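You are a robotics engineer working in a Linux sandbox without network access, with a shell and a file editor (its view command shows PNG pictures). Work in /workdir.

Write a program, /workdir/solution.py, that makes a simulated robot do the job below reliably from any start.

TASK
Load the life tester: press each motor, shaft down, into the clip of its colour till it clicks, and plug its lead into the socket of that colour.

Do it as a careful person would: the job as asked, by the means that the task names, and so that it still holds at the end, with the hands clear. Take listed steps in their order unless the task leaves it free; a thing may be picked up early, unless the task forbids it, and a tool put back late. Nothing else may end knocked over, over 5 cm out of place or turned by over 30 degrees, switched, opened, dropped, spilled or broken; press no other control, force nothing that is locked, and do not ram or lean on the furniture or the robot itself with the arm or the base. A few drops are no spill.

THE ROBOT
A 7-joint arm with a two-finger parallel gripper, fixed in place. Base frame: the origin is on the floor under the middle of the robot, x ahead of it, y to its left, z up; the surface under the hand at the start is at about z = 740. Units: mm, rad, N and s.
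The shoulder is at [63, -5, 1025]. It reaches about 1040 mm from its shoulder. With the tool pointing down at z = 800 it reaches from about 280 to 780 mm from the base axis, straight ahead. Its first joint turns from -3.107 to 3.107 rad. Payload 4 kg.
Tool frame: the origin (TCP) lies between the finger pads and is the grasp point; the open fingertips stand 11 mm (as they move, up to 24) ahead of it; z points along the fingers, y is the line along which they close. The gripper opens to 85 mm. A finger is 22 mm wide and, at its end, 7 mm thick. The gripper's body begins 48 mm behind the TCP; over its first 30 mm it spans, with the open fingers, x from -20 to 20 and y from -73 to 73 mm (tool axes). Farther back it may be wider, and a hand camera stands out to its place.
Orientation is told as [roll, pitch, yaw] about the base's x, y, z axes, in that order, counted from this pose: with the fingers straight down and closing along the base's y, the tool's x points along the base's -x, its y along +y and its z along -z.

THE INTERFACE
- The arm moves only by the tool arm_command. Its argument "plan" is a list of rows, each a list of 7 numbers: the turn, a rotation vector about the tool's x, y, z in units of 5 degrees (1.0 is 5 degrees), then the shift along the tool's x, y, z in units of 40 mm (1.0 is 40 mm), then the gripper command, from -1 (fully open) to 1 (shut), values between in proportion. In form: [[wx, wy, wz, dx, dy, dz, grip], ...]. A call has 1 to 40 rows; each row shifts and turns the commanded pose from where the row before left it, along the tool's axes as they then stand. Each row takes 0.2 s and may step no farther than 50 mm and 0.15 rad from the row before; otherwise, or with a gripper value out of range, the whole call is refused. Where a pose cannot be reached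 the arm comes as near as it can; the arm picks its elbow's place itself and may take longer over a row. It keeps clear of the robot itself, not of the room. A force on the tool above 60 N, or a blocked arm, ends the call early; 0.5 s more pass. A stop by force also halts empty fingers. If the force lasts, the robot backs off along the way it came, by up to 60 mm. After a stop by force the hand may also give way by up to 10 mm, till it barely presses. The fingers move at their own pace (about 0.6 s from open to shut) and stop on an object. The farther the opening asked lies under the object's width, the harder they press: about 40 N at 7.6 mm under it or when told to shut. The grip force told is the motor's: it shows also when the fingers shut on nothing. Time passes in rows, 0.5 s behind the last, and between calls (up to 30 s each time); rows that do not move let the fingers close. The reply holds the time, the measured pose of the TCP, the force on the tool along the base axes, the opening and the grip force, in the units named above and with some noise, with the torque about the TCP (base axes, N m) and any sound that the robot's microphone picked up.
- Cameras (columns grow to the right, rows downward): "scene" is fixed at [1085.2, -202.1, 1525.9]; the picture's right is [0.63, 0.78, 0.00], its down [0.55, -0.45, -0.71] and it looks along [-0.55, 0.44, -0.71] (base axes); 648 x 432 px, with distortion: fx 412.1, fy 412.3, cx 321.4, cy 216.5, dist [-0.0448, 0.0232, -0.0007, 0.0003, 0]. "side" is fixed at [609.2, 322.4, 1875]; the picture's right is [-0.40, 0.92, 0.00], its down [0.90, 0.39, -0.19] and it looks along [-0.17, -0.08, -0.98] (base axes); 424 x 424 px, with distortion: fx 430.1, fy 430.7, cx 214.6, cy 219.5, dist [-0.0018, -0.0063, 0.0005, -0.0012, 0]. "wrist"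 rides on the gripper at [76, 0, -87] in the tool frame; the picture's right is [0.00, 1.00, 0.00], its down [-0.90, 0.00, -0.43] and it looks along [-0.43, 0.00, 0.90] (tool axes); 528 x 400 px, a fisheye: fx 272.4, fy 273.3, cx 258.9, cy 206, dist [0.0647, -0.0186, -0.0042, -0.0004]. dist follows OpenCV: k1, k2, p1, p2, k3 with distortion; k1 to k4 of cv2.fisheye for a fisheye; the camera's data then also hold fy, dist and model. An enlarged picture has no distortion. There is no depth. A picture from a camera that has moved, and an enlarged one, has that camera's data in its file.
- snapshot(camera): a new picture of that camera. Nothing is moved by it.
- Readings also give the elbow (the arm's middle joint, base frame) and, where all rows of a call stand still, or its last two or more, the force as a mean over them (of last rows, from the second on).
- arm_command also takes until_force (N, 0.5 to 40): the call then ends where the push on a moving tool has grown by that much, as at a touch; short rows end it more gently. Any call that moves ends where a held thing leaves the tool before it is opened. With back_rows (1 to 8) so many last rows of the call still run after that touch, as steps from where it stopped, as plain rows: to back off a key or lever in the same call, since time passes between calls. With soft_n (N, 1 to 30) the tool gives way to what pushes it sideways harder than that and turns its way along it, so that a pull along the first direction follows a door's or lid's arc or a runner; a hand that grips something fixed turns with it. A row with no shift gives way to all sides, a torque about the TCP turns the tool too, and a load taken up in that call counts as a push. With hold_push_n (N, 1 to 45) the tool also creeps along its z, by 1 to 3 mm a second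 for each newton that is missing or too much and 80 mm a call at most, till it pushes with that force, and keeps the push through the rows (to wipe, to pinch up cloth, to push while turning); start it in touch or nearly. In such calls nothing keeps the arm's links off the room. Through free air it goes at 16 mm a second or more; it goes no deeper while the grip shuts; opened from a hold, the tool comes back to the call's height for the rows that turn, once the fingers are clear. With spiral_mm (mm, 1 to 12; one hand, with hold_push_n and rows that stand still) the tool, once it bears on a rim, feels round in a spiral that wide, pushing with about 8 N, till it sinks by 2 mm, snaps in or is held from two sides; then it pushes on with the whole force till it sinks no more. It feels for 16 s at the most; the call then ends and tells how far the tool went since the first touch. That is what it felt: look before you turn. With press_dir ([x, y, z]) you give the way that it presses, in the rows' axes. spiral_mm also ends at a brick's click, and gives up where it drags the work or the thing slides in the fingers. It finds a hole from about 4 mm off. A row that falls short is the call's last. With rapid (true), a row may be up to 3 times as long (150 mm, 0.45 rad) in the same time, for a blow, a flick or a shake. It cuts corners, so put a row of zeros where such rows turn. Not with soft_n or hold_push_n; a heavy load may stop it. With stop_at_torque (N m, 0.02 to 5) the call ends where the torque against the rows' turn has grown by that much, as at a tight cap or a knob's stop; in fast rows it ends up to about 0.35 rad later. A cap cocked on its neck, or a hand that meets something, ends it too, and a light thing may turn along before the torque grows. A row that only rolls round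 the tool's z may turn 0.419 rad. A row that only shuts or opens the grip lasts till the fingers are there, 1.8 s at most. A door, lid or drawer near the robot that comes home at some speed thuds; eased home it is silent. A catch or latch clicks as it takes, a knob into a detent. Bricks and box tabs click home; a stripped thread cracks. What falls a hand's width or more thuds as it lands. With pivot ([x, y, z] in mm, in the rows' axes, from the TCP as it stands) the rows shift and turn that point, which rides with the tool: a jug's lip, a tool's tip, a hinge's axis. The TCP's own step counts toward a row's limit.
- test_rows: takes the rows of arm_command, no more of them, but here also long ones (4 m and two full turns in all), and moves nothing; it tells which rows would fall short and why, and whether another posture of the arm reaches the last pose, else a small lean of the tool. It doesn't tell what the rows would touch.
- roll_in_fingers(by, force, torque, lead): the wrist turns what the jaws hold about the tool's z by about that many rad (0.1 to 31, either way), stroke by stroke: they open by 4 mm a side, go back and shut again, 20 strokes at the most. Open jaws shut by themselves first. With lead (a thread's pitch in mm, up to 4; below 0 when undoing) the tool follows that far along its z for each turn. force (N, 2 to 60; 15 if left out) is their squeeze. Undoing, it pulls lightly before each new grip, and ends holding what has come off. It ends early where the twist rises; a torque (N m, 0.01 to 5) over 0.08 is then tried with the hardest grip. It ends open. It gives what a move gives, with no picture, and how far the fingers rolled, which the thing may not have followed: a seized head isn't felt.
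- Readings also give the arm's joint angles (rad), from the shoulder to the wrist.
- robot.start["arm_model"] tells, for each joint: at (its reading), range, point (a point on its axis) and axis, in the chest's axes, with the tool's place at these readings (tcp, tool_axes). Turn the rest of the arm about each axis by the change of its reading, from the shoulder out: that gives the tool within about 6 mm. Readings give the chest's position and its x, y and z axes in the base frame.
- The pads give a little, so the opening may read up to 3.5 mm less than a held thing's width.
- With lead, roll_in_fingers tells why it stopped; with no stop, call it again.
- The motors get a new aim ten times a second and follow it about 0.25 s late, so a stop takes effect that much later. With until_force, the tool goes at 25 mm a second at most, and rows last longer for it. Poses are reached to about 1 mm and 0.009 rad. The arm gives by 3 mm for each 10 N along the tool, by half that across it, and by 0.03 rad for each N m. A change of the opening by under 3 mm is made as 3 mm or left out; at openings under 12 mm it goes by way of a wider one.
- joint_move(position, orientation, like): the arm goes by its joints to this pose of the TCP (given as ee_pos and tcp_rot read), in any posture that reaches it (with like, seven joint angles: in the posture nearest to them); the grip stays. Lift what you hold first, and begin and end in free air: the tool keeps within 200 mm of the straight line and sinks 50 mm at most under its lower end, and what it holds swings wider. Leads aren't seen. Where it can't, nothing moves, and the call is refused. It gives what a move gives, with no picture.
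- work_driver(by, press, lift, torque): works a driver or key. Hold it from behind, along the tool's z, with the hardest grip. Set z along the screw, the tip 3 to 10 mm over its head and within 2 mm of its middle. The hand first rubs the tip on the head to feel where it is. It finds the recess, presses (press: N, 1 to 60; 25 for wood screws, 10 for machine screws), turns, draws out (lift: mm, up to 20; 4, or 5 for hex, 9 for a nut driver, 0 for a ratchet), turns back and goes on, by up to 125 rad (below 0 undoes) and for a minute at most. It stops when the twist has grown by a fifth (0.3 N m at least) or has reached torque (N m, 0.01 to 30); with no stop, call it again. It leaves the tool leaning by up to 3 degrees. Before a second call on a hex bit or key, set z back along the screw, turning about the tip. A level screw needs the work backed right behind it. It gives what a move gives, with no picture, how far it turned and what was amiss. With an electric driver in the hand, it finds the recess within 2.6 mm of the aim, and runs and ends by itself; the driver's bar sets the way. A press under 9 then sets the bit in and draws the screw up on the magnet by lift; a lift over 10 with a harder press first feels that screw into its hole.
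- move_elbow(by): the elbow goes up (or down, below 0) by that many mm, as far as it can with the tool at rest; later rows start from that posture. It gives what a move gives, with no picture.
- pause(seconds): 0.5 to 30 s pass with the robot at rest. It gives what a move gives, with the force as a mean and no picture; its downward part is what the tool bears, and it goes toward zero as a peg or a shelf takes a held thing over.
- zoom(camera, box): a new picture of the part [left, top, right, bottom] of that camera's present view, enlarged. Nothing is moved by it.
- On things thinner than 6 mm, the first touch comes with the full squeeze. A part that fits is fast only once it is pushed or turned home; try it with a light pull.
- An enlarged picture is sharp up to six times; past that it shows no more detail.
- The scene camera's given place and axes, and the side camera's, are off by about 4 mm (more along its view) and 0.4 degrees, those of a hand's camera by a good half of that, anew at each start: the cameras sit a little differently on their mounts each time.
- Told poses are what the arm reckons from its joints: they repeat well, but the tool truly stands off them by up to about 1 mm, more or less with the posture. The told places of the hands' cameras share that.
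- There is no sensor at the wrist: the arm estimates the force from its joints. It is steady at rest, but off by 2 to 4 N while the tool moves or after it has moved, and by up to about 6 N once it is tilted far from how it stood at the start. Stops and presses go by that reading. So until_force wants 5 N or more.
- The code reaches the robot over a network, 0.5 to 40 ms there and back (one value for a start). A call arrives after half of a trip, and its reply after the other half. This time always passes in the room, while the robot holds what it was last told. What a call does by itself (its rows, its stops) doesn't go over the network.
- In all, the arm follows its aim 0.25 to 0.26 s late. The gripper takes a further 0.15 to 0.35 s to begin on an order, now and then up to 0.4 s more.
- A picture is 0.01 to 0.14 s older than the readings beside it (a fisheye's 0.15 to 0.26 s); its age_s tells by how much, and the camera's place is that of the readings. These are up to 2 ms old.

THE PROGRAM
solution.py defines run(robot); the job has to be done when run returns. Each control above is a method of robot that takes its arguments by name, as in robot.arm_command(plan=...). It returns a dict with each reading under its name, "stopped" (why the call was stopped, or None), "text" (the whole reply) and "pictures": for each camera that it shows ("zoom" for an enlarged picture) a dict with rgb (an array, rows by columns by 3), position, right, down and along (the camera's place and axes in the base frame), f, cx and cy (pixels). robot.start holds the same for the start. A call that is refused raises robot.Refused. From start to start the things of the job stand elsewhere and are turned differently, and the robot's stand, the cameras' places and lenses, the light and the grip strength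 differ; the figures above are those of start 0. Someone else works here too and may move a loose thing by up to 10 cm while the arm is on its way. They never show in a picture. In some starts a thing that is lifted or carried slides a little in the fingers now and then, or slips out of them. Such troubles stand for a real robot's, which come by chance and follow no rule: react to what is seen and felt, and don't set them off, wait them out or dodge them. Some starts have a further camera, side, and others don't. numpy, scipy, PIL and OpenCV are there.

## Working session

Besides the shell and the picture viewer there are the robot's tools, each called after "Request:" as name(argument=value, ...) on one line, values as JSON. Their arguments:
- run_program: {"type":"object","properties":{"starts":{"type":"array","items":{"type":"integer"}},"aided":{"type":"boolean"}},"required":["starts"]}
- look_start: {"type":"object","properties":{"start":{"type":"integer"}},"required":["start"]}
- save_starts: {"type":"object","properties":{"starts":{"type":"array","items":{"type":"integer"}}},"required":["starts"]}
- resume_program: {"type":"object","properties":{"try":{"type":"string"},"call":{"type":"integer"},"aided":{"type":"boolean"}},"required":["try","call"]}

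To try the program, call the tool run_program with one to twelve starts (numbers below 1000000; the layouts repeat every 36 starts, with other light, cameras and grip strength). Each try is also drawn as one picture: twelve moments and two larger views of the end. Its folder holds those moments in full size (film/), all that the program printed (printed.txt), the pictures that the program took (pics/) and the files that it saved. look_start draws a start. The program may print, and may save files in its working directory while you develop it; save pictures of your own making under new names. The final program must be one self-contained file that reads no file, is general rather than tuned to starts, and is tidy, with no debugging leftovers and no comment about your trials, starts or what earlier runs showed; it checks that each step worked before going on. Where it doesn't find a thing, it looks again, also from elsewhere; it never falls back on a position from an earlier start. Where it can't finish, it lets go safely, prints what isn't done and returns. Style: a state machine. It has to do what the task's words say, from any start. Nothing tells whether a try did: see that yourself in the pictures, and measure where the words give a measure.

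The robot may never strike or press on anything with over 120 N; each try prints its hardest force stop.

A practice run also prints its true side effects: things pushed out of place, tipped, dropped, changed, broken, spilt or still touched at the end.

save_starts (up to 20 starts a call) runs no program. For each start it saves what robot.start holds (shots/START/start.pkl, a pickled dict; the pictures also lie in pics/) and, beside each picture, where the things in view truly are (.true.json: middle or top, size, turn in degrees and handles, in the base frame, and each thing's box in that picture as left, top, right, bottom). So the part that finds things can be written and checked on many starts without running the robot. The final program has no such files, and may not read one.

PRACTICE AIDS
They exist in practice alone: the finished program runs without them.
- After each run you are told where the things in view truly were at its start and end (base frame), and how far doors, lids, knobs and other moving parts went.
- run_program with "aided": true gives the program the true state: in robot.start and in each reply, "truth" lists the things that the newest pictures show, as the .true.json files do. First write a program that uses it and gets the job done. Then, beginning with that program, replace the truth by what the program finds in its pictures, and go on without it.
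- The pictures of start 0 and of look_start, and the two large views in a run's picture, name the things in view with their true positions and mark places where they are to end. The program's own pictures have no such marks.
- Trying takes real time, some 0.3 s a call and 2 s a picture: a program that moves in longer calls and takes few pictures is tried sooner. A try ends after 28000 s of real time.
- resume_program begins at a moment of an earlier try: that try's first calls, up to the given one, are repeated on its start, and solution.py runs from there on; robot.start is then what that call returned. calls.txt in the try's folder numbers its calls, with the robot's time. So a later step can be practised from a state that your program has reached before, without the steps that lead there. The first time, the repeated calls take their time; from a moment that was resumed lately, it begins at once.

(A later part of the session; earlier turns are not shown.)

View /workdir/tmp/a.png

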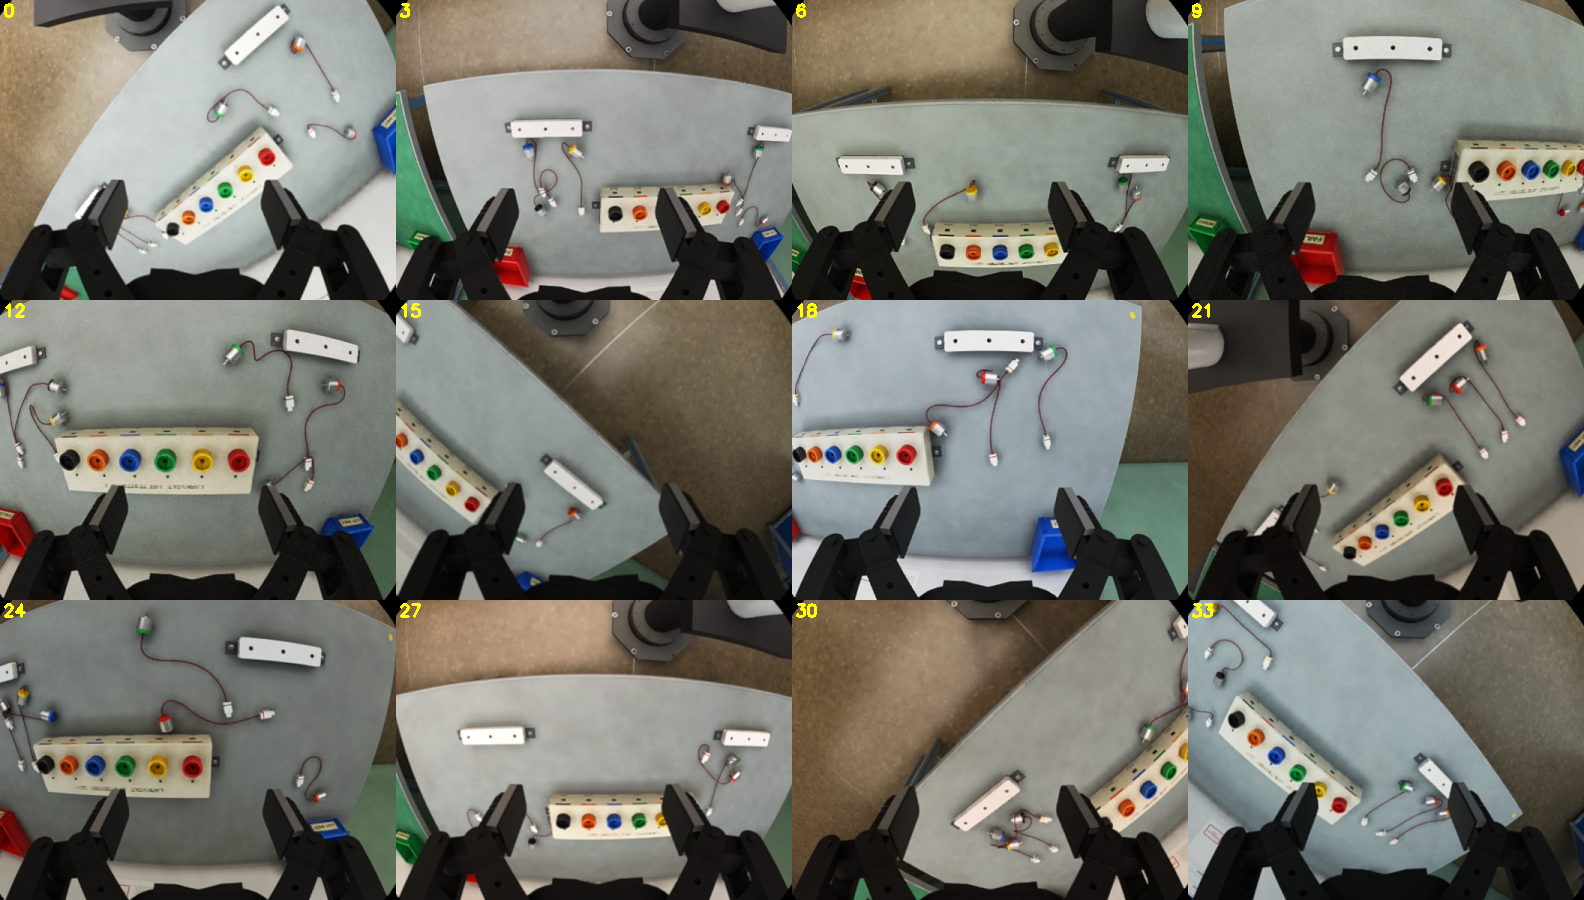

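```bash
cd /workdir && ls -la && cat base.py && cat kin.py
```

```text
total 116
drwxr-xr-x  8 agent agent  4096 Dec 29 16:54 .
drwxr-xr-x 22 root  root   4096 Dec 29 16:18 ..
-rw-r--r--  1 agent agent  3051 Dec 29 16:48 base.py
-rw-r--r--  1 agent agent  1691 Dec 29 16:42 cal1.py
-rw-r--r--  1 agent agent   920 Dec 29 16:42 cal2.py
-rw-r--r--  1 agent agent  1453 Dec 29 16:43 cal3.py
-rw-r--r--  1 agent agent   807 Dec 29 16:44 cal4.py
-rw-r--r--  1 agent agent  1971 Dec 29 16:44 cal5.py
-rw-r--r--  1 agent agent   814 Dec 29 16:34 ex1.py
-rw-r--r--  1 agent agent   878 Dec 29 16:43 ex2.py
-rw-r--r--  1 agent agent  1557 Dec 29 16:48 ex3.py
-rw-r--r--  1 agent agent  4216 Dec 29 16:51 ex4.py
-rw-r--r--  1 agent agent  3044 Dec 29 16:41 fit.py
-rw-r--r--  1 agent agent  2152 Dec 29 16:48 kin.py
drwxr-xr-x  2 agent agent  4096 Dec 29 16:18 pics
-rw-r--r--  1 agent agent  2232 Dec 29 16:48 plan.py
drwxr-xr-x  9 agent agent  4096 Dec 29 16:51 runs
drwxr-xr-x 42 agent agent  4096 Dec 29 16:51 shots
-rw-r--r--  1 agent agent 14695 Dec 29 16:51 solution.py
drwxr-xr-x  2 agent agent  4096 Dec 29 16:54 src
drwxr-xr-x  3 agent agent  4096 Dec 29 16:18 start0
-rw-r--r--  1 agent agent  1476 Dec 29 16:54 t1.py
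drwxr-xr-x  2 agent agent  4096 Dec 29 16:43 tmp
-rw-r--r--  1 agent agent  2209 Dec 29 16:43 tools.py
import numpy as np, pickle, cv2
from scipy.spatial.transform import Rotation as Rot
R0=np.diag([-1.,1,-1])
def rmat(rpy): return Rot.from_euler('xyz',rpy).as_matrix()@R0
def rpy(R): return Rot.from_matrix(R@R0).as_euler('xyz')
def unit(v):
    v=np.asarray(v,float); return v/np.linalg.norm(v)
CAM=np.array([76.,0,-87])
LOG=[]
def P(*a): LOG.append(' '.join(str(x) for x in a))
class Arm:
    def __init__(s,robot):
        s.robot=robot; s.grip=-1; s.log=[]; s.take(robot.start,'start')
    def take(s,r,tag):
        s.log.append((tag,r))
        if 'ee_pos' in r:
            s.r=r; s.p=np.array(r['ee_pos']); s.R=rmat(r['tcp_rot'])
            P(len(s.log)-1,tag,'t',r['time'],'p',r['ee_pos'],'rot',r['tcp_rot'],'F',r['ft_force'],'w',r['width'],r['grip_force'],'q',r['joint angles'],[l for l in r['text'].split('\n') if l.split(':')[0] not in ('time','ee_pos','tcp_rot','ft_force','moment','width','grip_force','joint angles','elbow','chest position','chest axes') and not l.startswith('joints allow')])
        return r
    def rows(s,p0,Ra,p1,Rb,step=45,turn=0.14):
        rv=Rot.from_matrix(Ra.T@Rb).as_rotvec()
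        n=max(1,int(np.ceil(max(np.linalg.norm(p1-p0)/step,np.linalg.norm(rv)/turn))))
        out=[]
        for k in range(n):
            Rk=Ra@Rot.from_rotvec(rv*k/n).as_matrix()
            out.append(list(rv/n/np.radians(5))+list(Rk.T@(p1-p0)/n/40)+[s.grip])
        return out
    def go(s,p,R=None,step=45,turn=0.14,tag='go',**kw):
        R=s.R if R is None else R
        rows=s.rows(s.p,s.R,np.array(p,float),R,step,turn)
        for i in range(0,len(rows),40):
            r=s.take(s.robot.arm_command(plan=rows[i:i+40],**kw),tag)
        return r
    def snap(s,cam='wrist'):
        return s.take(s.robot.snapshot(camera=cam),'snap')['pictures'][cam]
    def wristcam(s):
        c=dict(s.robot.start['pictures']['wrist']); c.pop('rgb')
        c['position']=s.p+s.R@CAM; c['right']=s.R@[0,1,0]; c['down']=s.R@unit([-.904,0,-.427]); c['along']=s.R@unit([-.427,0,.904])
        return c
    def zoom(s,P,half):
        c=s.wristcam(); u,v=project(c,np.array([P]))[0]
        u=np.clip(u,half,528-half); v=np.clip(v,half,400-half)
        return s.take(s.robot.zoom(camera='wrist',box=[int(u-half),int(v-half),int(u+half),int(v+half)]),'zoom')['pictures']['zoom']
    def look(s,P,dist,o,half=44):
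        R=rmat(o); a=R@unit([-.427,0,.904])
        s.go(np.array(P)-a*dist-R@CAM,R)
        return s.zoom(P,half)
def project(c,P):
    M=np.array([c['right'],c['down'],c['along']]); X=(np.asarray(P,float)-c['position'])@M.T
    x=X[...,0]/X[...,2]; y=X[...,1]/X[...,2]
    m=c.get('model')
    if m=='fisheye':
        r=np.hypot(X[...,0],X[...,1])+1e-12; t=np.arctan2(r,X[...,2]); k=c['dist']
        td=t*(1+k[0]*t**2+k[1]*t**4+k[2]*t**6+k[3]*t**8); x=X[...,0]/r*td; y=X[...,1]/r*td
    elif m=='radial':
        k1,k2,p1,p2,k3=c['dist']; r2=x*x+y*y; g=1+k1*r2+k2*r2**2+k3*r2**3
        x,y=x*g+2*p1*x*y+p2*(r2+2*x*x),y*g+p1*(r2+2*y*y)+2*p2*x*y
    return np.stack([c['f']*x+c['cx'],c.get('fy',c['f'])*y+c['cy']],-1)
class Kin:
    def __init__(s,start):
        m=start['arm_model']; s.q0=np.array(m['at']); s.lim=np.array(m['range'])
        C=np.array(start['chest axes']).T; o=np.array(start['chest position'])
        s.pt=np.array(m['point'])@C.T+o; s.ax=np.array([unit(C@a) for a in m['axis']])
        s.tcp=C@m['tcp']+o; s.R=rmat(start['tcp_rot'])
    def fk(s,q):
        n=len(q); R=np.tile(np.eye(3),(n,1,1)); t=np.zeros((n,3)); P=[];A=[]
        for j in range(7):
            P.append(R@s.pt[j]+t); A.append(R@s.ax[j])
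            Rj=Rot.from_rotvec(np.outer(q[:,j]-s.q0[j],s.ax[j])).as_matrix()
            R=R@Rj; t=P[-1]-R@s.pt[j]
        p=R@s.tcp+t; P=np.stack(P,1); A=np.stack(A,1)
        J=np.concatenate([np.cross(A,p[:,None]-P)/300,A],2).transpose(0,2,1)
        return p,R@s.R,J,P
    def ik(s,q,p,R,n=40,pull=0.0):
        q=np.array(q,float); lo,hi=s.lim.T; mid=(lo+hi)/2; half=(hi-lo)/2
        for i in range(n):
            pc,Rc,J,P=s.fk(q)
            e=np.concatenate([(p-pc)/300,Rot.from_matrix(R@Rc.transpose(0,2,1)).as_rotvec()],1)
            Ji=J.transpose(0,2,1)@np.linalg.inv(J@J.transpose(0,2,1)+1e-3*np.eye(6))
            g=-pull*((q-mid)/half)**7*(i<n-4)
            g[:,2]-=pull*0.3*np.sin(q[:,2])*(i<n-4)
            dq=(Ji@(e-(J@g[...,None])[...,0])[...,None])[...,0]+g
            dq*=np.minimum(1,0.5/(np.abs(dq).max(1,keepdims=True)+1e-9))
            q=np.clip(q+dq,lo,hi)
        pc,Rc,J,P=s.fk(q)
        err=np.linalg.norm(p-pc,axis=1)+300*Rot.from_matrix(R@Rc.transpose(0,2,1)).magnitude()
        return q,err,P
    def best(s,p,R):
        az=np.arctan2(p[1],p[0]-60)
        seeds=np.array([[az+0.5*e,0.7,e,1.4,-0.5*e,1.1,w] for e in (-.8,0,.8) for w in (-2.2,0,2.2)])
        q,err,P=s.ik(seeds,p,R,60,0.4)
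        m=np.minimum(q-s.lim[:,0],s.lim[:,1]-q).min(1)
        sc=np.minimum(m,0.5)-err-0.1*np.abs(q[:,2])
        k=sc.argmax(); return q[k],err[k],m[k]
def jump(A,p,R):
    q,err,m=A.K.best(np.array(p,float),R); P('plan',np.round(q,2),round(err,1),round(m,2))
    return A.take(A.robot.joint_move(position=[float(x) for x in p],orientation=[float(x) for x in rpy(R)],like=[float(x) for x in q]),'jm')
```

```bash
cd /workdir && cat plan.py && cat fit.py && cat ex4.py
```

```text
FLIP=np.diag([1.,-1,-1]); Z=np.array([0,0,1.])
def axes(w):
    w=np.asarray(w,float); return Rot.from_euler('ZXY',w[...,3:]*[1,1,-1]).as_matrix()@FLIP
def way(point,ang,rel):
    w=np.r_[0,0,0,ang]; w[:3]=point-axes(w)@rel; return w
def choose(K,paths,steps):
    paths=np.array(paths); n=len(paths); az=np.arctan2(paths[:,0,1],paths[:,0,0]-60)
    seeds=[]
    for e in (-1.1,-.55,0,.55,1.1):
        for sg in (0,1):
            w7=(paths[:,0,3]-az+.8*e*0+np.pi)%(2*np.pi)-np.pi
            w7=np.where(sg,np.where(abs(w7)>2,-np.sign(w7)*2.8,w7),np.clip(w7,-2.8,2.8))
            seeds.append(np.stack([az+.5*e,.8+0*az,e+0*az,1.3+0*az,-.6*e+0*az,np.where(sg&(abs(w7)<=2),-.6,1.1),w7],1))
    q=np.concatenate(seeds); W=np.tile(paths,(len(seeds),1,1))
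    q,e,_=K.ik(q,W[:,0,:3],axes(W[:,0]),25); q0=q.copy()
    mar=lambda q,e:np.minimum(q-K.lim[:,0],K.lim[:,1]-q).min(1)-e/20
    m=mar(q,e)
    for k,ns in enumerate(steps):
        for t in np.linspace(0,1,ns+1)[1:]:
            w=W[:,k]*(1-t)+W[:,k+1]*t; q,e,_=K.ik(q,w[:,:3],axes(w),3); m=np.minimum(m,mar(q,e))
    m=m.reshape(-1,n); b=m.argmax(0)
    return m.max(0),q0.reshape(-1,n,7)[b,np.arange(n)]
def follow(A,w0,w1,step=40,turn=0.13,tag='follow',**kw):
    d=w1-w0; n=max(1,int(np.ceil(max(np.linalg.norm(d[:3])/step,np.linalg.norm(d[3:])/turn))))
    p,R=A.p,A.R; rows=[]
    for k in range(1,n+1):
        w=w0+d*k/n; R1=axes(w); rows+=A.rows(p,R,w[:3],R1,49,0.149); p,R=w[:3],R1
    for i in range(0,len(rows),40): r=A.take(A.robot.arm_command(plan=rows[i:i+40],**kw),tag)
    return r
def jumpq(A,w,q):
    return A.take(A.robot.joint_move(position=[float(x) for x in w[:3]],orientation=[float(x) for x in rpy(axes(w))],like=[float(x) for x in q]),'jm')
def gripcmd(w): return 1-2*w/85
def szoom(A,P,half,cam='scene'):
    c=A.robot.start['pictures'][cam]; u,v=project(c,np.array([P]))[0]
    return A.take(A.robot.zoom(camera=cam,box=[int(u-half),int(v-half),int(u+half),int(v+half)]),'zoom')
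def still(A,n=1,**kw): return A.take(A.robot.arm_command(plan=[[0,0,0,0,0,0,A.grip]]*n,**kw),'still')
def run(robot):
    A=Arm(robot); A.K=Kin(robot.start)
    try: go(A)
    finally: pickle.dump(A.log,open('log.pkl','wb')); open('log.txt','w').write('\n'.join(LOG))
from scipy.optimize import least_squares
from scipy.ndimage import map_coordinates
def lab(rgb): return cv2.cvtColor(rgb.astype(np.float32)/255,cv2.COLOR_RGB2Lab)
def shifted(c,d):
    M=np.array([c['right'],c['down'],c['along']]).T; M2=M@Rot.from_rotvec(d[3:]/100).as_matrix()
    o=dict(c); o['position']=c['position']+M@d[:3]; o['right'],o['down'],o['along']=M2.T; return o
def cyl(r,z0,z1,n=48):
    a=np.arange(n)*2*np.pi/n; ring=np.stack([r*np.cos(a),r*np.sin(a),0*a],1)
    return np.vstack([ring+[0,0,z0],ring+[0,0,z1]])
def samples(c,V,gap=5):
    uv=project(c,V); h=cv2.convexHull(uv.astype(np.float32),returnPoints=False)[:,0]
    i,j=h,np.roll(h,-1); L=np.linalg.norm(uv[j]-uv[i],axis=1); cum=np.r_[0,np.cumsum(L)]
    s=np.arange(gap/2,cum[-1],gap); k=np.searchsorted(cum,s)-1; t=(s-cum[k])/L[k]
    tan=(uv[j]-uv[i])[k]/L[k,None]; n=np.stack([tan[:,1],-tan[:,0]],1)
    p=project(c,V[i[k]]*(1-t[:,None])+V[j[k]]*t[:,None]); n*=np.sign(((p-uv.mean(0))*n).sum(1))[:,None]
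    return i[k],j[k],t,p,n
def search(img,p,n,reach):
    s=np.arange(-reach-3,reach+3.01,0.5); pts=p[:,None]+n[:,None]*s[None,:,None]
    h,w=img.shape[:2]; ok=((pts>=1)&(pts<=[w-2,h-2])).all((1,2))
    pr=cv2.remap(img,pts[...,0].astype(np.float32),pts[...,1].astype(np.float32),cv2.INTER_LINEAR)
    g=np.linalg.norm(pr[:,4:]-pr[:,:-4],axis=2); s=s[2:-2]
    k=(g*np.exp(-0.5*(s/reach)**2))[:,4:-4].argmax(1)+4; r=np.arange(len(p))[:,None]; kk=k[:,None]+np.arange(-3,4)
    gg=g[r,kk]; gg=np.maximum(gg-0.5*gg.max(1,keepdims=True),0)+1e-9
    off=(gg*s[kk]).sum(1)/gg.sum(1)
    return p+n*off[:,None],g[r[:,0],k]*ok
def fit(pics,model,x0,sig,reaches,cam=lambda c,x,k:c,minc=8,gap=5,prior=None,wt=0.2):
    x=np.array(x0,float); prior=x.copy() if prior is None else prior; imgs=[cv2.GaussianBlur(lab(c['rgb']),(0,0),0.7) for c in pics]
    for reach in reaches:
        obs=[]; sh=model(x); base=np.cumsum([0]+[len(v) for v in sh])
        for m,(c,img) in enumerate(zip(pics,imgs)):
            cc=cam(c,x,m); o=[]
            for b,V in zip(base,sh):
                if len(V)==4 and (cc['position']-V[0])@unit(np.cross(V[1]-V[0],V[2]-V[1]))<0.3*np.linalg.norm(cc['position']-V[0]): continue
                i,j,t,p,n=samples(cc,V,gap)
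                if len(i)==0: continue
                q,g=search(img,p,n,reach); k=g>minc
                o.append((i[k]+b,j[k]+b,t[k],q[k],n[k]))
            obs.append([np.concatenate(z) for z in zip(*o)])
        def res(x,split=False):
            V=np.vstack(model(x)); out=[]
            for m,(c,(i,j,t,q,n)) in enumerate(zip(pics,obs)):
                out.append(((project(cam(c,x,m),V[i]*(1-t[:,None])+V[j]*t[:,None])-q)*n).sum(1))
            return out if split else np.concatenate(out+[(x-prior)/sig])
        r=res(x); J=np.stack([(res(x+1e-3*e)-r)/1e-3 for e in np.eye(len(x))],1); dx=np.zeros(len(x))
        for _ in range(8):
            w=1/(1+((r+J@dx)/max(0.5,reach/3))**2)*wt; w[-len(x):]=1
            dx=-np.linalg.solve(J.T@(J*w[:,None]),J.T@(r*w))
        x=x+dx
    return x,res(x,True),obs
yaw=0.7827
d=np.array([np.cos(yaw),np.sin(yaw),0]); l=np.array([-d[1],d[0],0])
C=np.array([602.4,319.1,808.7])-[.65,.95,-.28]+l*31
def go(A):
    h=2.743; a=np.array([np.cos(h),np.sin(h),0]); cap=np.array([405.7,324.0,752.3])-[.65,.95,-.28]
    th=np.radians(40); g=way(cap+a*4.5+Z*(-3.5),[h,0,th],[0,0,23]); R=axes(g); rel=R.T@(cap-g[:3])
    paths=[]
    for lean in (-1.3,-1,-.7,.7,1,1.3):
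        for wind in (-1,0,1):
            ang=[yaw+np.pi+lean+2*np.pi*wind,0,th-np.pi/2]
            if abs(ang[0]-h)>6: continue
            paths.append([g+[0,0,150,0,0,0],g-np.r_[R[:,2]*40,0,0,0],g,g+[0,0,230,0,0,0],way(C-d*150+Z*200,ang,rel),way(C-d*150+Z*70,ang,rel),way(C+Z*50,ang,rel),way(C+Z*30,ang,rel)])
    m,q=choose(A.K,paths,[2,1,3,16,2,3,1]); P([(round(p[-1][3]-yaw-np.pi,1),round(x,2)) for p,x in zip(paths,m)])
    W=paths[m.argmax()]
    jumpq(A,W[0],q[m.argmax()])
    A.grip=gripcmd(45)
    follow(A,W[0],W[1]); follow(A,W[1],W[2],15)
    A.grip=1; still(A)
    follow(A,W[2],W[3],30)
    follow(A,W[3],W[4],30)
    follow(A,W[4],W[5],20)
    follow(A,W[5],W[6],20); still(A); A.zoom(C+Z*20,100)
    follow(A,W[6],W[7],10); still(A); A.zoom(C+Z*10,100)
    for k in range(14):
        r=A.take(A.robot.arm_command(plan=[[0,0,0,*(A.R.T@(-Z*2)/40),1]]),'down')
        if r['ft_force'][2]>45 or 'heard' in r['text']: break
    A.zoom(C+Z*10,100)
    A.grip=gripcmd(40); still(A)
    A.go(A.p-A.R[:,2]*50); still(A); A.zoom(C,100)
    A.go(A.p+Z*120); plugit(A)

def box(x0,x1,w,h,c):
    return np.array([[x,sy*(w-c*a),sz*(h-c*b)] for sy in(-1,1) for sz in(-1,1) for x,a,b in [(x0,1,1),(x1,1,1),(x0+c,0,1),(x0+c,1,0),(x1-c,0,1),(x1-c,1,0)]])
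PL=[box(-21,0,7.5,6,1),box(-1,8,4.5,3.05,.75)]
CAL=np.array([-2.12,2.42,0.76,-0.27,0.28,0.05])
def cal(c):
    c=shifted(c,CAL); c['position']=c['position']-[.65,.95,-.28]; return c
def pose(x,p,R): return p+R@x[:3],R@Rot.from_rotvec(x[3:6]/100).as_matrix()
def fitobj(c,shapes,p,R,sig,reach):
    def model(x):
        pp,RR=pose(x,p,R); return [v@RR.T+pp for v in shapes]
    x,res,_=fit([c],model,np.zeros(6),np.array(sig),reach,minc=4); P('fit',np.round(x,2),np.median(np.abs(res[0])))
    SH.append((c,model(x)))
    return pose(x,p,R)
SH=[]
def plugit(A):
    t=[t for t in A.robot.snapshot(camera='side')['truth']['things'] if t['name']=='green-banded plug'][0]; P(t)
    h=np.radians(t['yaw']+90); n=np.array([np.cos(h),np.sin(h),0]); 
    if n@d>0: h+=np.pi; n=-n
    sh=np.array(t['centre'])+n*6.5-[1,1,0]; R=Rot.from_euler('z',h).as_matrix()
    S=C-d*40.1-Z*44.3
    paths=[]
    g=way(sh-n*14-Z*4,[h+np.pi,0,0],[0,0,23.5]); rel=axes(g).T@(sh-g[:3])
    for wind in (-2,-1,0,1):
        ang=[yaw+np.pi+2*np.pi*wind,0,0]
        if abs(ang[0]-g[3])>4.5: continue
        paths.append([g+[0,0,150,0,0,0],g+[0,0,40,0,0,0],g,g+[0,0,30,0,0,0],way(S-d*55+Z*8,ang,rel),way(S-d*16,ang,rel)])
    m,q=choose(A.K,paths,[2,1,1,16,2]); P(m); W=paths[m.argmax()]
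    jumpq(A,W[0],q[m.argmax()]); A.grip=gripcmd(32); follow(A,W[0],W[1]); still(A)
    c=cal(A.zoom(sh,45)); sh,R=fitobj(c,PL,sh,R,[3,3,.5,1,1,5],[25,20,12,8,4,3])
    n=R[:,0]*[1,1,0]; h2=np.arctan2(n[1],n[0]); h+=(h2-h+np.pi)%(2*np.pi)-np.pi
    g=way(sh-n*14-Z*4,[h+np.pi,0,0],[0,0,23.5])
    follow(A,W[1],g,15); A.grip=1; still(A)
    rp,rR=A.R.T@(sh-A.p),A.R.T@R
    follow(A,g,W[3]); follow(A,W[3],W[4]); szoom(A,S,50); follow(A,W[4],W[5],20)
    Rt=Rot.from_euler('z',yaw).as_matrix()
    for it in range(2):
        still(A); c=cal(A.zoom(S,70))
        pp,pR=fitobj(c,PL,A.p+A.R@rp,A.R@rR,[1,1,1,2,2,2],[10,6,4,3])
        sock=[np.array([[0,-5.2,-3.67],[0,-5.2,3.67],[0,5.2,3.67],[0,5.2,-3.67]]),np.array([[0,-18,14.2],[0,-18,20.1],[0,18,20.1],[0,18,14.2]])]
        sp,sR=fitobj(c,sock,S,Rt,[1,1,1,.3,.3,.3],[10,6,4,3])
        e=sR.T@(sp-pp); P('err',e,Rot.from_matrix(sR.T@pR).as_rotvec())
        A.go(A.p+sR@(e-[11 if it else 14,0,0]),step=5)
    for k in range(14):
        r=A.take(A.robot.arm_command(plan=[[0,0,0,*(A.R.T@(d*1.5)/40),1]]),'push')
        if -(r['ft_force']@d)>40 or 'heard' in r['text']: break
    A.zoom(S,70); A.grip=gripcmd(24); still(A); A.go(A.p+Z*30); A.zoom(S,70); A.go(A.p+Z*120); szoom(A,S,40); szoom(A,S,40,'side')
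    pickle.dump(SH,open('sh.pkl','wb'))
```

```bash
cd /workdir && cat tools.py && cat src/a_base.py
```

```text
import pickle, numpy as np, cv2, json, os, glob
from PIL import Image
def load(s): return pickle.load(open(f'/workdir/shots/{s}/start.pkl','rb'))
def sheet(ims, cols, path, labels=None):
    h=max(i.shape[0] for i in ims); w=max(i.shape[1] for i in ims)
    rows=(len(ims)+cols-1)//cols
    out=np.zeros((rows*h,cols*w,3),np.uint8)
    for k,i in enumerate(ims):
        r,c=divmod(k,cols); out[r*h:r*h+i.shape[0],c*w:c*w+i.shape[1]]=i
        if labels: cv2.putText(out,str(labels[k]),(c*w+3,r*h+16),cv2.FONT_HERSHEY_SIMPLEX,0.55,(255,255,0),2)
    Image.fromarray(out).save(path)
from base import *
def pic(path):
    c=json.load(open(path.replace('.png','.json')))
    c={k:(np.array(v) if isinstance(v,list) else v) for k,v in c.items()}
    c['rgb']=np.array(Image.open(path).convert('RGB')); return c
def ray(c,uv):
    uv=np.asarray(uv,float); x=(uv[...,0]-c['cx'])/c['f']; y=(uv[...,1]-c['cy'])/c.get('fy',c['f'])
    if c.get('model')=='fisheye':
        td=np.hypot(x,y)+1e-12; t=td.copy(); k=c['dist']
        for _ in range(12): t=td/(1+k[0]*t**2+k[1]*t**4+k[2]*t**6+k[3]*t**8)
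        d=np.stack([np.sin(t)*x/td,np.sin(t)*y/td,np.cos(t)],-1)
    else: d=np.stack([x,y,np.ones_like(x)],-1)
    d=d@np.array([c['right'],c['down'],c['along']]); return d/np.linalg.norm(d,axis=-1,keepdims=True)
def onz(c,uv,z):
    d=ray(c,uv); return c['position']+d*((z-c['position'][2])/d[...,2])[...,None]
def tri(obs):
    A=np.zeros((3,3)); b=np.zeros(3)
    for c,uv in obs:
        d=ray(c,uv); M=np.eye(3)-np.outer(d,d); A+=M; b+=M@c['position']
    P=np.linalg.solve(A,b); return P,[np.round(project(c,P)-uv,1) for c,uv in obs]
np.set_printoptions(precision=2,suppress=True,linewidth=200)
exec(open('/workdir/fit.py').read())
def draw(c,shapes,col=(255,0,255),im=None):
    im=c['rgb'].copy() if im is None else im
    for V in shapes:
        uv=project(c,V); h=cv2.convexHull(uv.astype(np.float32))
        cv2.polylines(im,[np.round(h*16).astype(np.int32)],True,col,1,cv2.LINE_AA,4)
    return im
def logpics(path,tag=None):
    return [list(r['pictures'].values())[0] for t,r in pickle.load(open(path+'/log.pkl','rb')) if t in ((tag,) if tag else ('zoom','snap'))]
exec(open('/workdir/kin.py').read())
"""Load the life tester: press each motor into the clip of its colour, then plug its lead in."""
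import cv2
import numpy as np
from scipy.spatial.transform import Rotation as Rot

# Units: mm, rad, N. Colour hues are in degrees.
UP = np.array([0.0, 0.0, 1.0])
BENCH = 740.0
HUES = {"red": 358.0, "orange": 19.0, "yellow": 45.0, "green": 137.0, "blue": 222.0}
COLOURS = (*HUES, "black")


def unit(v):
    return np.asarray(v, float) / np.linalg.norm(v)


def wrap(angle):
    return (angle + np.pi) % (2 * np.pi) - np.pi


def level(heading):
    return np.array([np.cos(heading), np.sin(heading), 0.0])


def heading_of(v):
    return np.arctan2(v[1], v[0])


def turn(rotvec):
    return Rot.from_rotvec(rotvec).as_matrix()


class Pose:
    """A place and three axes (the columns of R)."""

    def __init__(self, p, R):
        self.p, self.R = np.array(p, float), np.array(R, float)

    def __call__(self, local):
        return np.asarray(local, float) @ self.R.T + self.p

    def __mul__(self, other):
        return Pose(self(other.p), self.R @ other.R)

    def local(self, points):
        return (np.asarray(points, float) - self.p) @ self.R

    def inverse(self):
        return Pose(-self.p @ self.R, self.R.T)

    def nudged(self, x):
        """Shifted by x[:3] and turned by x[3:], both in its own axes."""
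        return self * Pose(x[:3], turn(x[3:]))


def upright(p, heading):
    return Pose(p, turn(UP * heading))


# ---------------------------------------------------------------- pictures

class View:
    """A picture with its camera, whose axes are right, down and along."""

    def __init__(self, picture):
        self.rgb = np.ascontiguousarray(picture["rgb"], np.uint8)
        self.pose = Pose(picture["position"], np.array([picture[k] for k in ("right", "down", "along")]).T)
        self.focal = np.array([picture["f"], picture.get("fy", picture["f"])])
        self.centre = np.array([picture["cx"], picture["cy"]])
        self.model, self.dist = picture.get("model"), picture.get("dist")
        self.size = np.array(self.rgb.shape[1::-1])
        self.lab = cv2.GaussianBlur(cv2.cvtColor(self.rgb.astype(np.float32) / 255, cv2.COLOR_RGB2Lab), (0, 0), 0.7)

    def _stretch(self, angle):
        return 1 + sum(k * angle ** (2 * i + 2) for i, k in enumerate(self.dist))

    def project(self, points):
        c = self.pose.local(points)
        if self.model == "fisheye":
            r = np.hypot(c[..., :1], c[..., 1:2]) + 1e-9
            angle = np.minimum(np.arctan2(r, c[..., 2:]), 1.5)
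            xy = c[..., :2] / r * angle * self._stretch(angle)
        else:
            xy = c[..., :2] / np.maximum(c[..., 2:], 1.0)
            if self.model == "radial":
                r2 = np.minimum((xy ** 2).sum(-1, keepdims=True), 1.5)
                xy = xy * (1 + self.dist[0] * r2 + self.dist[1] * r2 ** 2)
        return xy * self.focal + self.centre

    def rays(self, pixels):
        xy = (np.asarray(pixels, float) - self.centre) / self.focal
        r = np.linalg.norm(xy, axis=-1, keepdims=True) + 1e-9
        true = r
        for _ in range(8 if self.model else 0):
            true = r / (self._stretch(true) if self.model == "fisheye"
                        else 1 + self.dist[0] * true ** 2 + self.dist[1] * true ** 4)
        angle = true if self.model == "fisheye" else np.arctan(true)
        return np.concatenate([xy / r * np.sin(angle), np.cos(angle)], -1) @ self.pose.R.T

    def at_height(self, pixels, z):
        d = self.rays(pixels)
        return self.pose.p + d * (z - self.pose.p[2]) / np.minimum(d[..., 2:], -0.05)

    def inside(self, pixels, margin=1):
        return ((pixels >= margin) & (pixels <= self.size - 1 - margin)).all(-1)

    def scale(self, point):
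        """Pixels to the millimetre at that point."""
        return self.focal[0] / np.linalg.norm(point - self.pose.p)
```

```bash
cd /workdir && sed -i "s/\['truth'\]\['things'\]/['truth']/" ex4.py && python -c "
from tools import *
import json
print(open('shots/0/pics/000_side.true.json').read()[:1500])
" ; ls shots/0 shots/0/pics; cat base.py kin.py plan.py fit.py ex4.py > solution.py
```

```text
{"time_s": 0.0, "things": [{"name": "motor lead", "centre": [442.0, 634.0, 749.0], "corners": [[450.0, 718.0, 751.0], [426.0, 549.0, 755.0], [434.0, 549.0, 747.0], [463.0, 713.0, 747.0]], "top_z": 760.0, "box": [320, 271, 380, 312]}, {"name": "red test motor", "centre": [443.0, 686.0, 752.0], "size": [25.0, 25.0, 38.0], "yaw": -8.0, "tilt": 90, "foot_top_z": [738.0, 767.0], "box": [362, 294, 378, 307]}, {"name": "red-banded plug", "centre": [451.0, 565.0, 746.0], "size": [15.0, 12.0, 29.0], "yaw": -43.0, "tilt": 90, "foot_top_z": [740.0, 752.0], "box": [319, 277, 328, 289]}, {"name": "motor lead", "centre": [726.0, 103.0, 751.0], "corners": [[771.0, 168.0, 746.0], [701.0, 64.0, 752.0], [723.0, 48.0, 758.0], [782.0, 172.0, 746.0]], "top_z": 769.0, "box": [98, 295, 134, 342]}, {"name": "yellow test motor", "centre": [683.0, 53.0, 752.0], "size": [25.0, 25.0, 38.0], "yaw": -59.0, "tilt": 90, "foot_top_z": [738.0, 767.0], "box": [102, 279, 113, 295]}, {"name": "yellow-banded plug", "centre": [796.0, 176.0, 746.0], "size": [15.0, 12.0, 29.0], "yaw": -73.0, "tilt": 90, "foot_top_z": [740.0, 752.0], "box": [128, 341, 136, 354]}, {"name": "motor lead", "centre": [386.0, 353.0, 745.0], "corners": [[361.0, 388.0, 742.0], [406.0, 301.0, 742.0], [426.0, 301.0, 751.0], [396.0, 438.0, 746.0]], "top_z": 753.0, "box": [234, 219, 287, 245]}, {"name": "green test motor", "centre": [394.0,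 330.0, 752.0], "size": [25.0, 25.0, 38.0], "yaw": 67.0, "tilt": 90, "foot_top_z": [735.0, 770.0], "box": [
shots/0:
pics
start.pkl

shots/0/pics:
000_scene.json
000_scene.png
000_scene.true.json
000_side.json
000_side.png
000_side.true.json
000_wrist.json
000_wrist.png
000_wrist.true.json
```

Request:
run_program(starts=[0], aided=true)

```text
start 0: the program ran to its end; ended at 68 s after 71 calls; force stops 0; side effects: none; picture: runs/011_start0/film.png
truly, at the start (base frame, mm): motor lead middle [442.0, 634.0, 749.0]; red test motor middle [443.0, 686.0, 752.0], turned -8.0 degrees; red-banded plug middle [451.0, 565.0, 746.0], turned -43.0 degrees; motor lead middle [726.0, 103.0, 751.0]; yellow test motor middle [683.0, 53.0, 752.0], turned -59.0 degrees; yellow-banded plug middle [796.0, 176.0, 746.0], turned -73.0 degrees; motor lead middle [386.0, 353.0, 745.0]; green test motor middle [394.0, 330.0, 752.0], turned 67.0 degrees; green-banded plug middle [402.0, 451.0, 746.0], turned -23.0 degrees; motor lead middle [801.0, 3.0, 745.0]; blue test motor middle [770.0, -36.0, 752.0], turned 35.0 degrees; blue-banded plug middle [882.0, 89.0, 746.0], turned -46.0 degrees; motor lead middle [272.0, 536.0, 744.0]; orange test motor middle [238.0, 496.0, 752.0], turned 71.0 degrees; orange-banded plug middle [351.0, 619.0, 746.0], turned -51.0 degrees; motor lead middle [773.0, 28.0, 743.0]
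truly, at the end (base frame, mm): motor lead middle [442.0, 634.0, 749.0]; red test motor middle [443.0, 686.0, 752.0], turned -8.0 degrees; red-banded plug middle [451.0, 565.0, 746.0], turned -43.0 degrees; motor lead middle [726.0, 103.0, 751.0]; yellow test motor middle [683.0, 53.0, 752.0], turned -59.0 degrees; yellow-banded plug middle [796.0, 176.0, 746.0], turned -73.0 degrees; motor lead middle [558.0, 293.0, 791.0]; green test motor middle [579.0, 340.0, 812.0], turned 113.0 degrees; green-banded plug middle [537.0, 297.0, 746.0], turned 147.0 degrees; motor lead middle [801.0, 3.0, 745.0]; blue test motor middle [770.0, -36.0, 752.0], turned 35.0 degrees; blue-banded plug middle [882.0, 89.0, 746.0], turned -46.0 degrees; motor lead middle [272.0, 536.0, 744.0]; orange test motor middle [238.0, 496.0, 752.0], turned 71.0 degrees; orange-banded plug middle [351.0, 619.0, 746.0], turned -51.0 degrees; motor lead middle [773.0, 28.0, 743.0]
```

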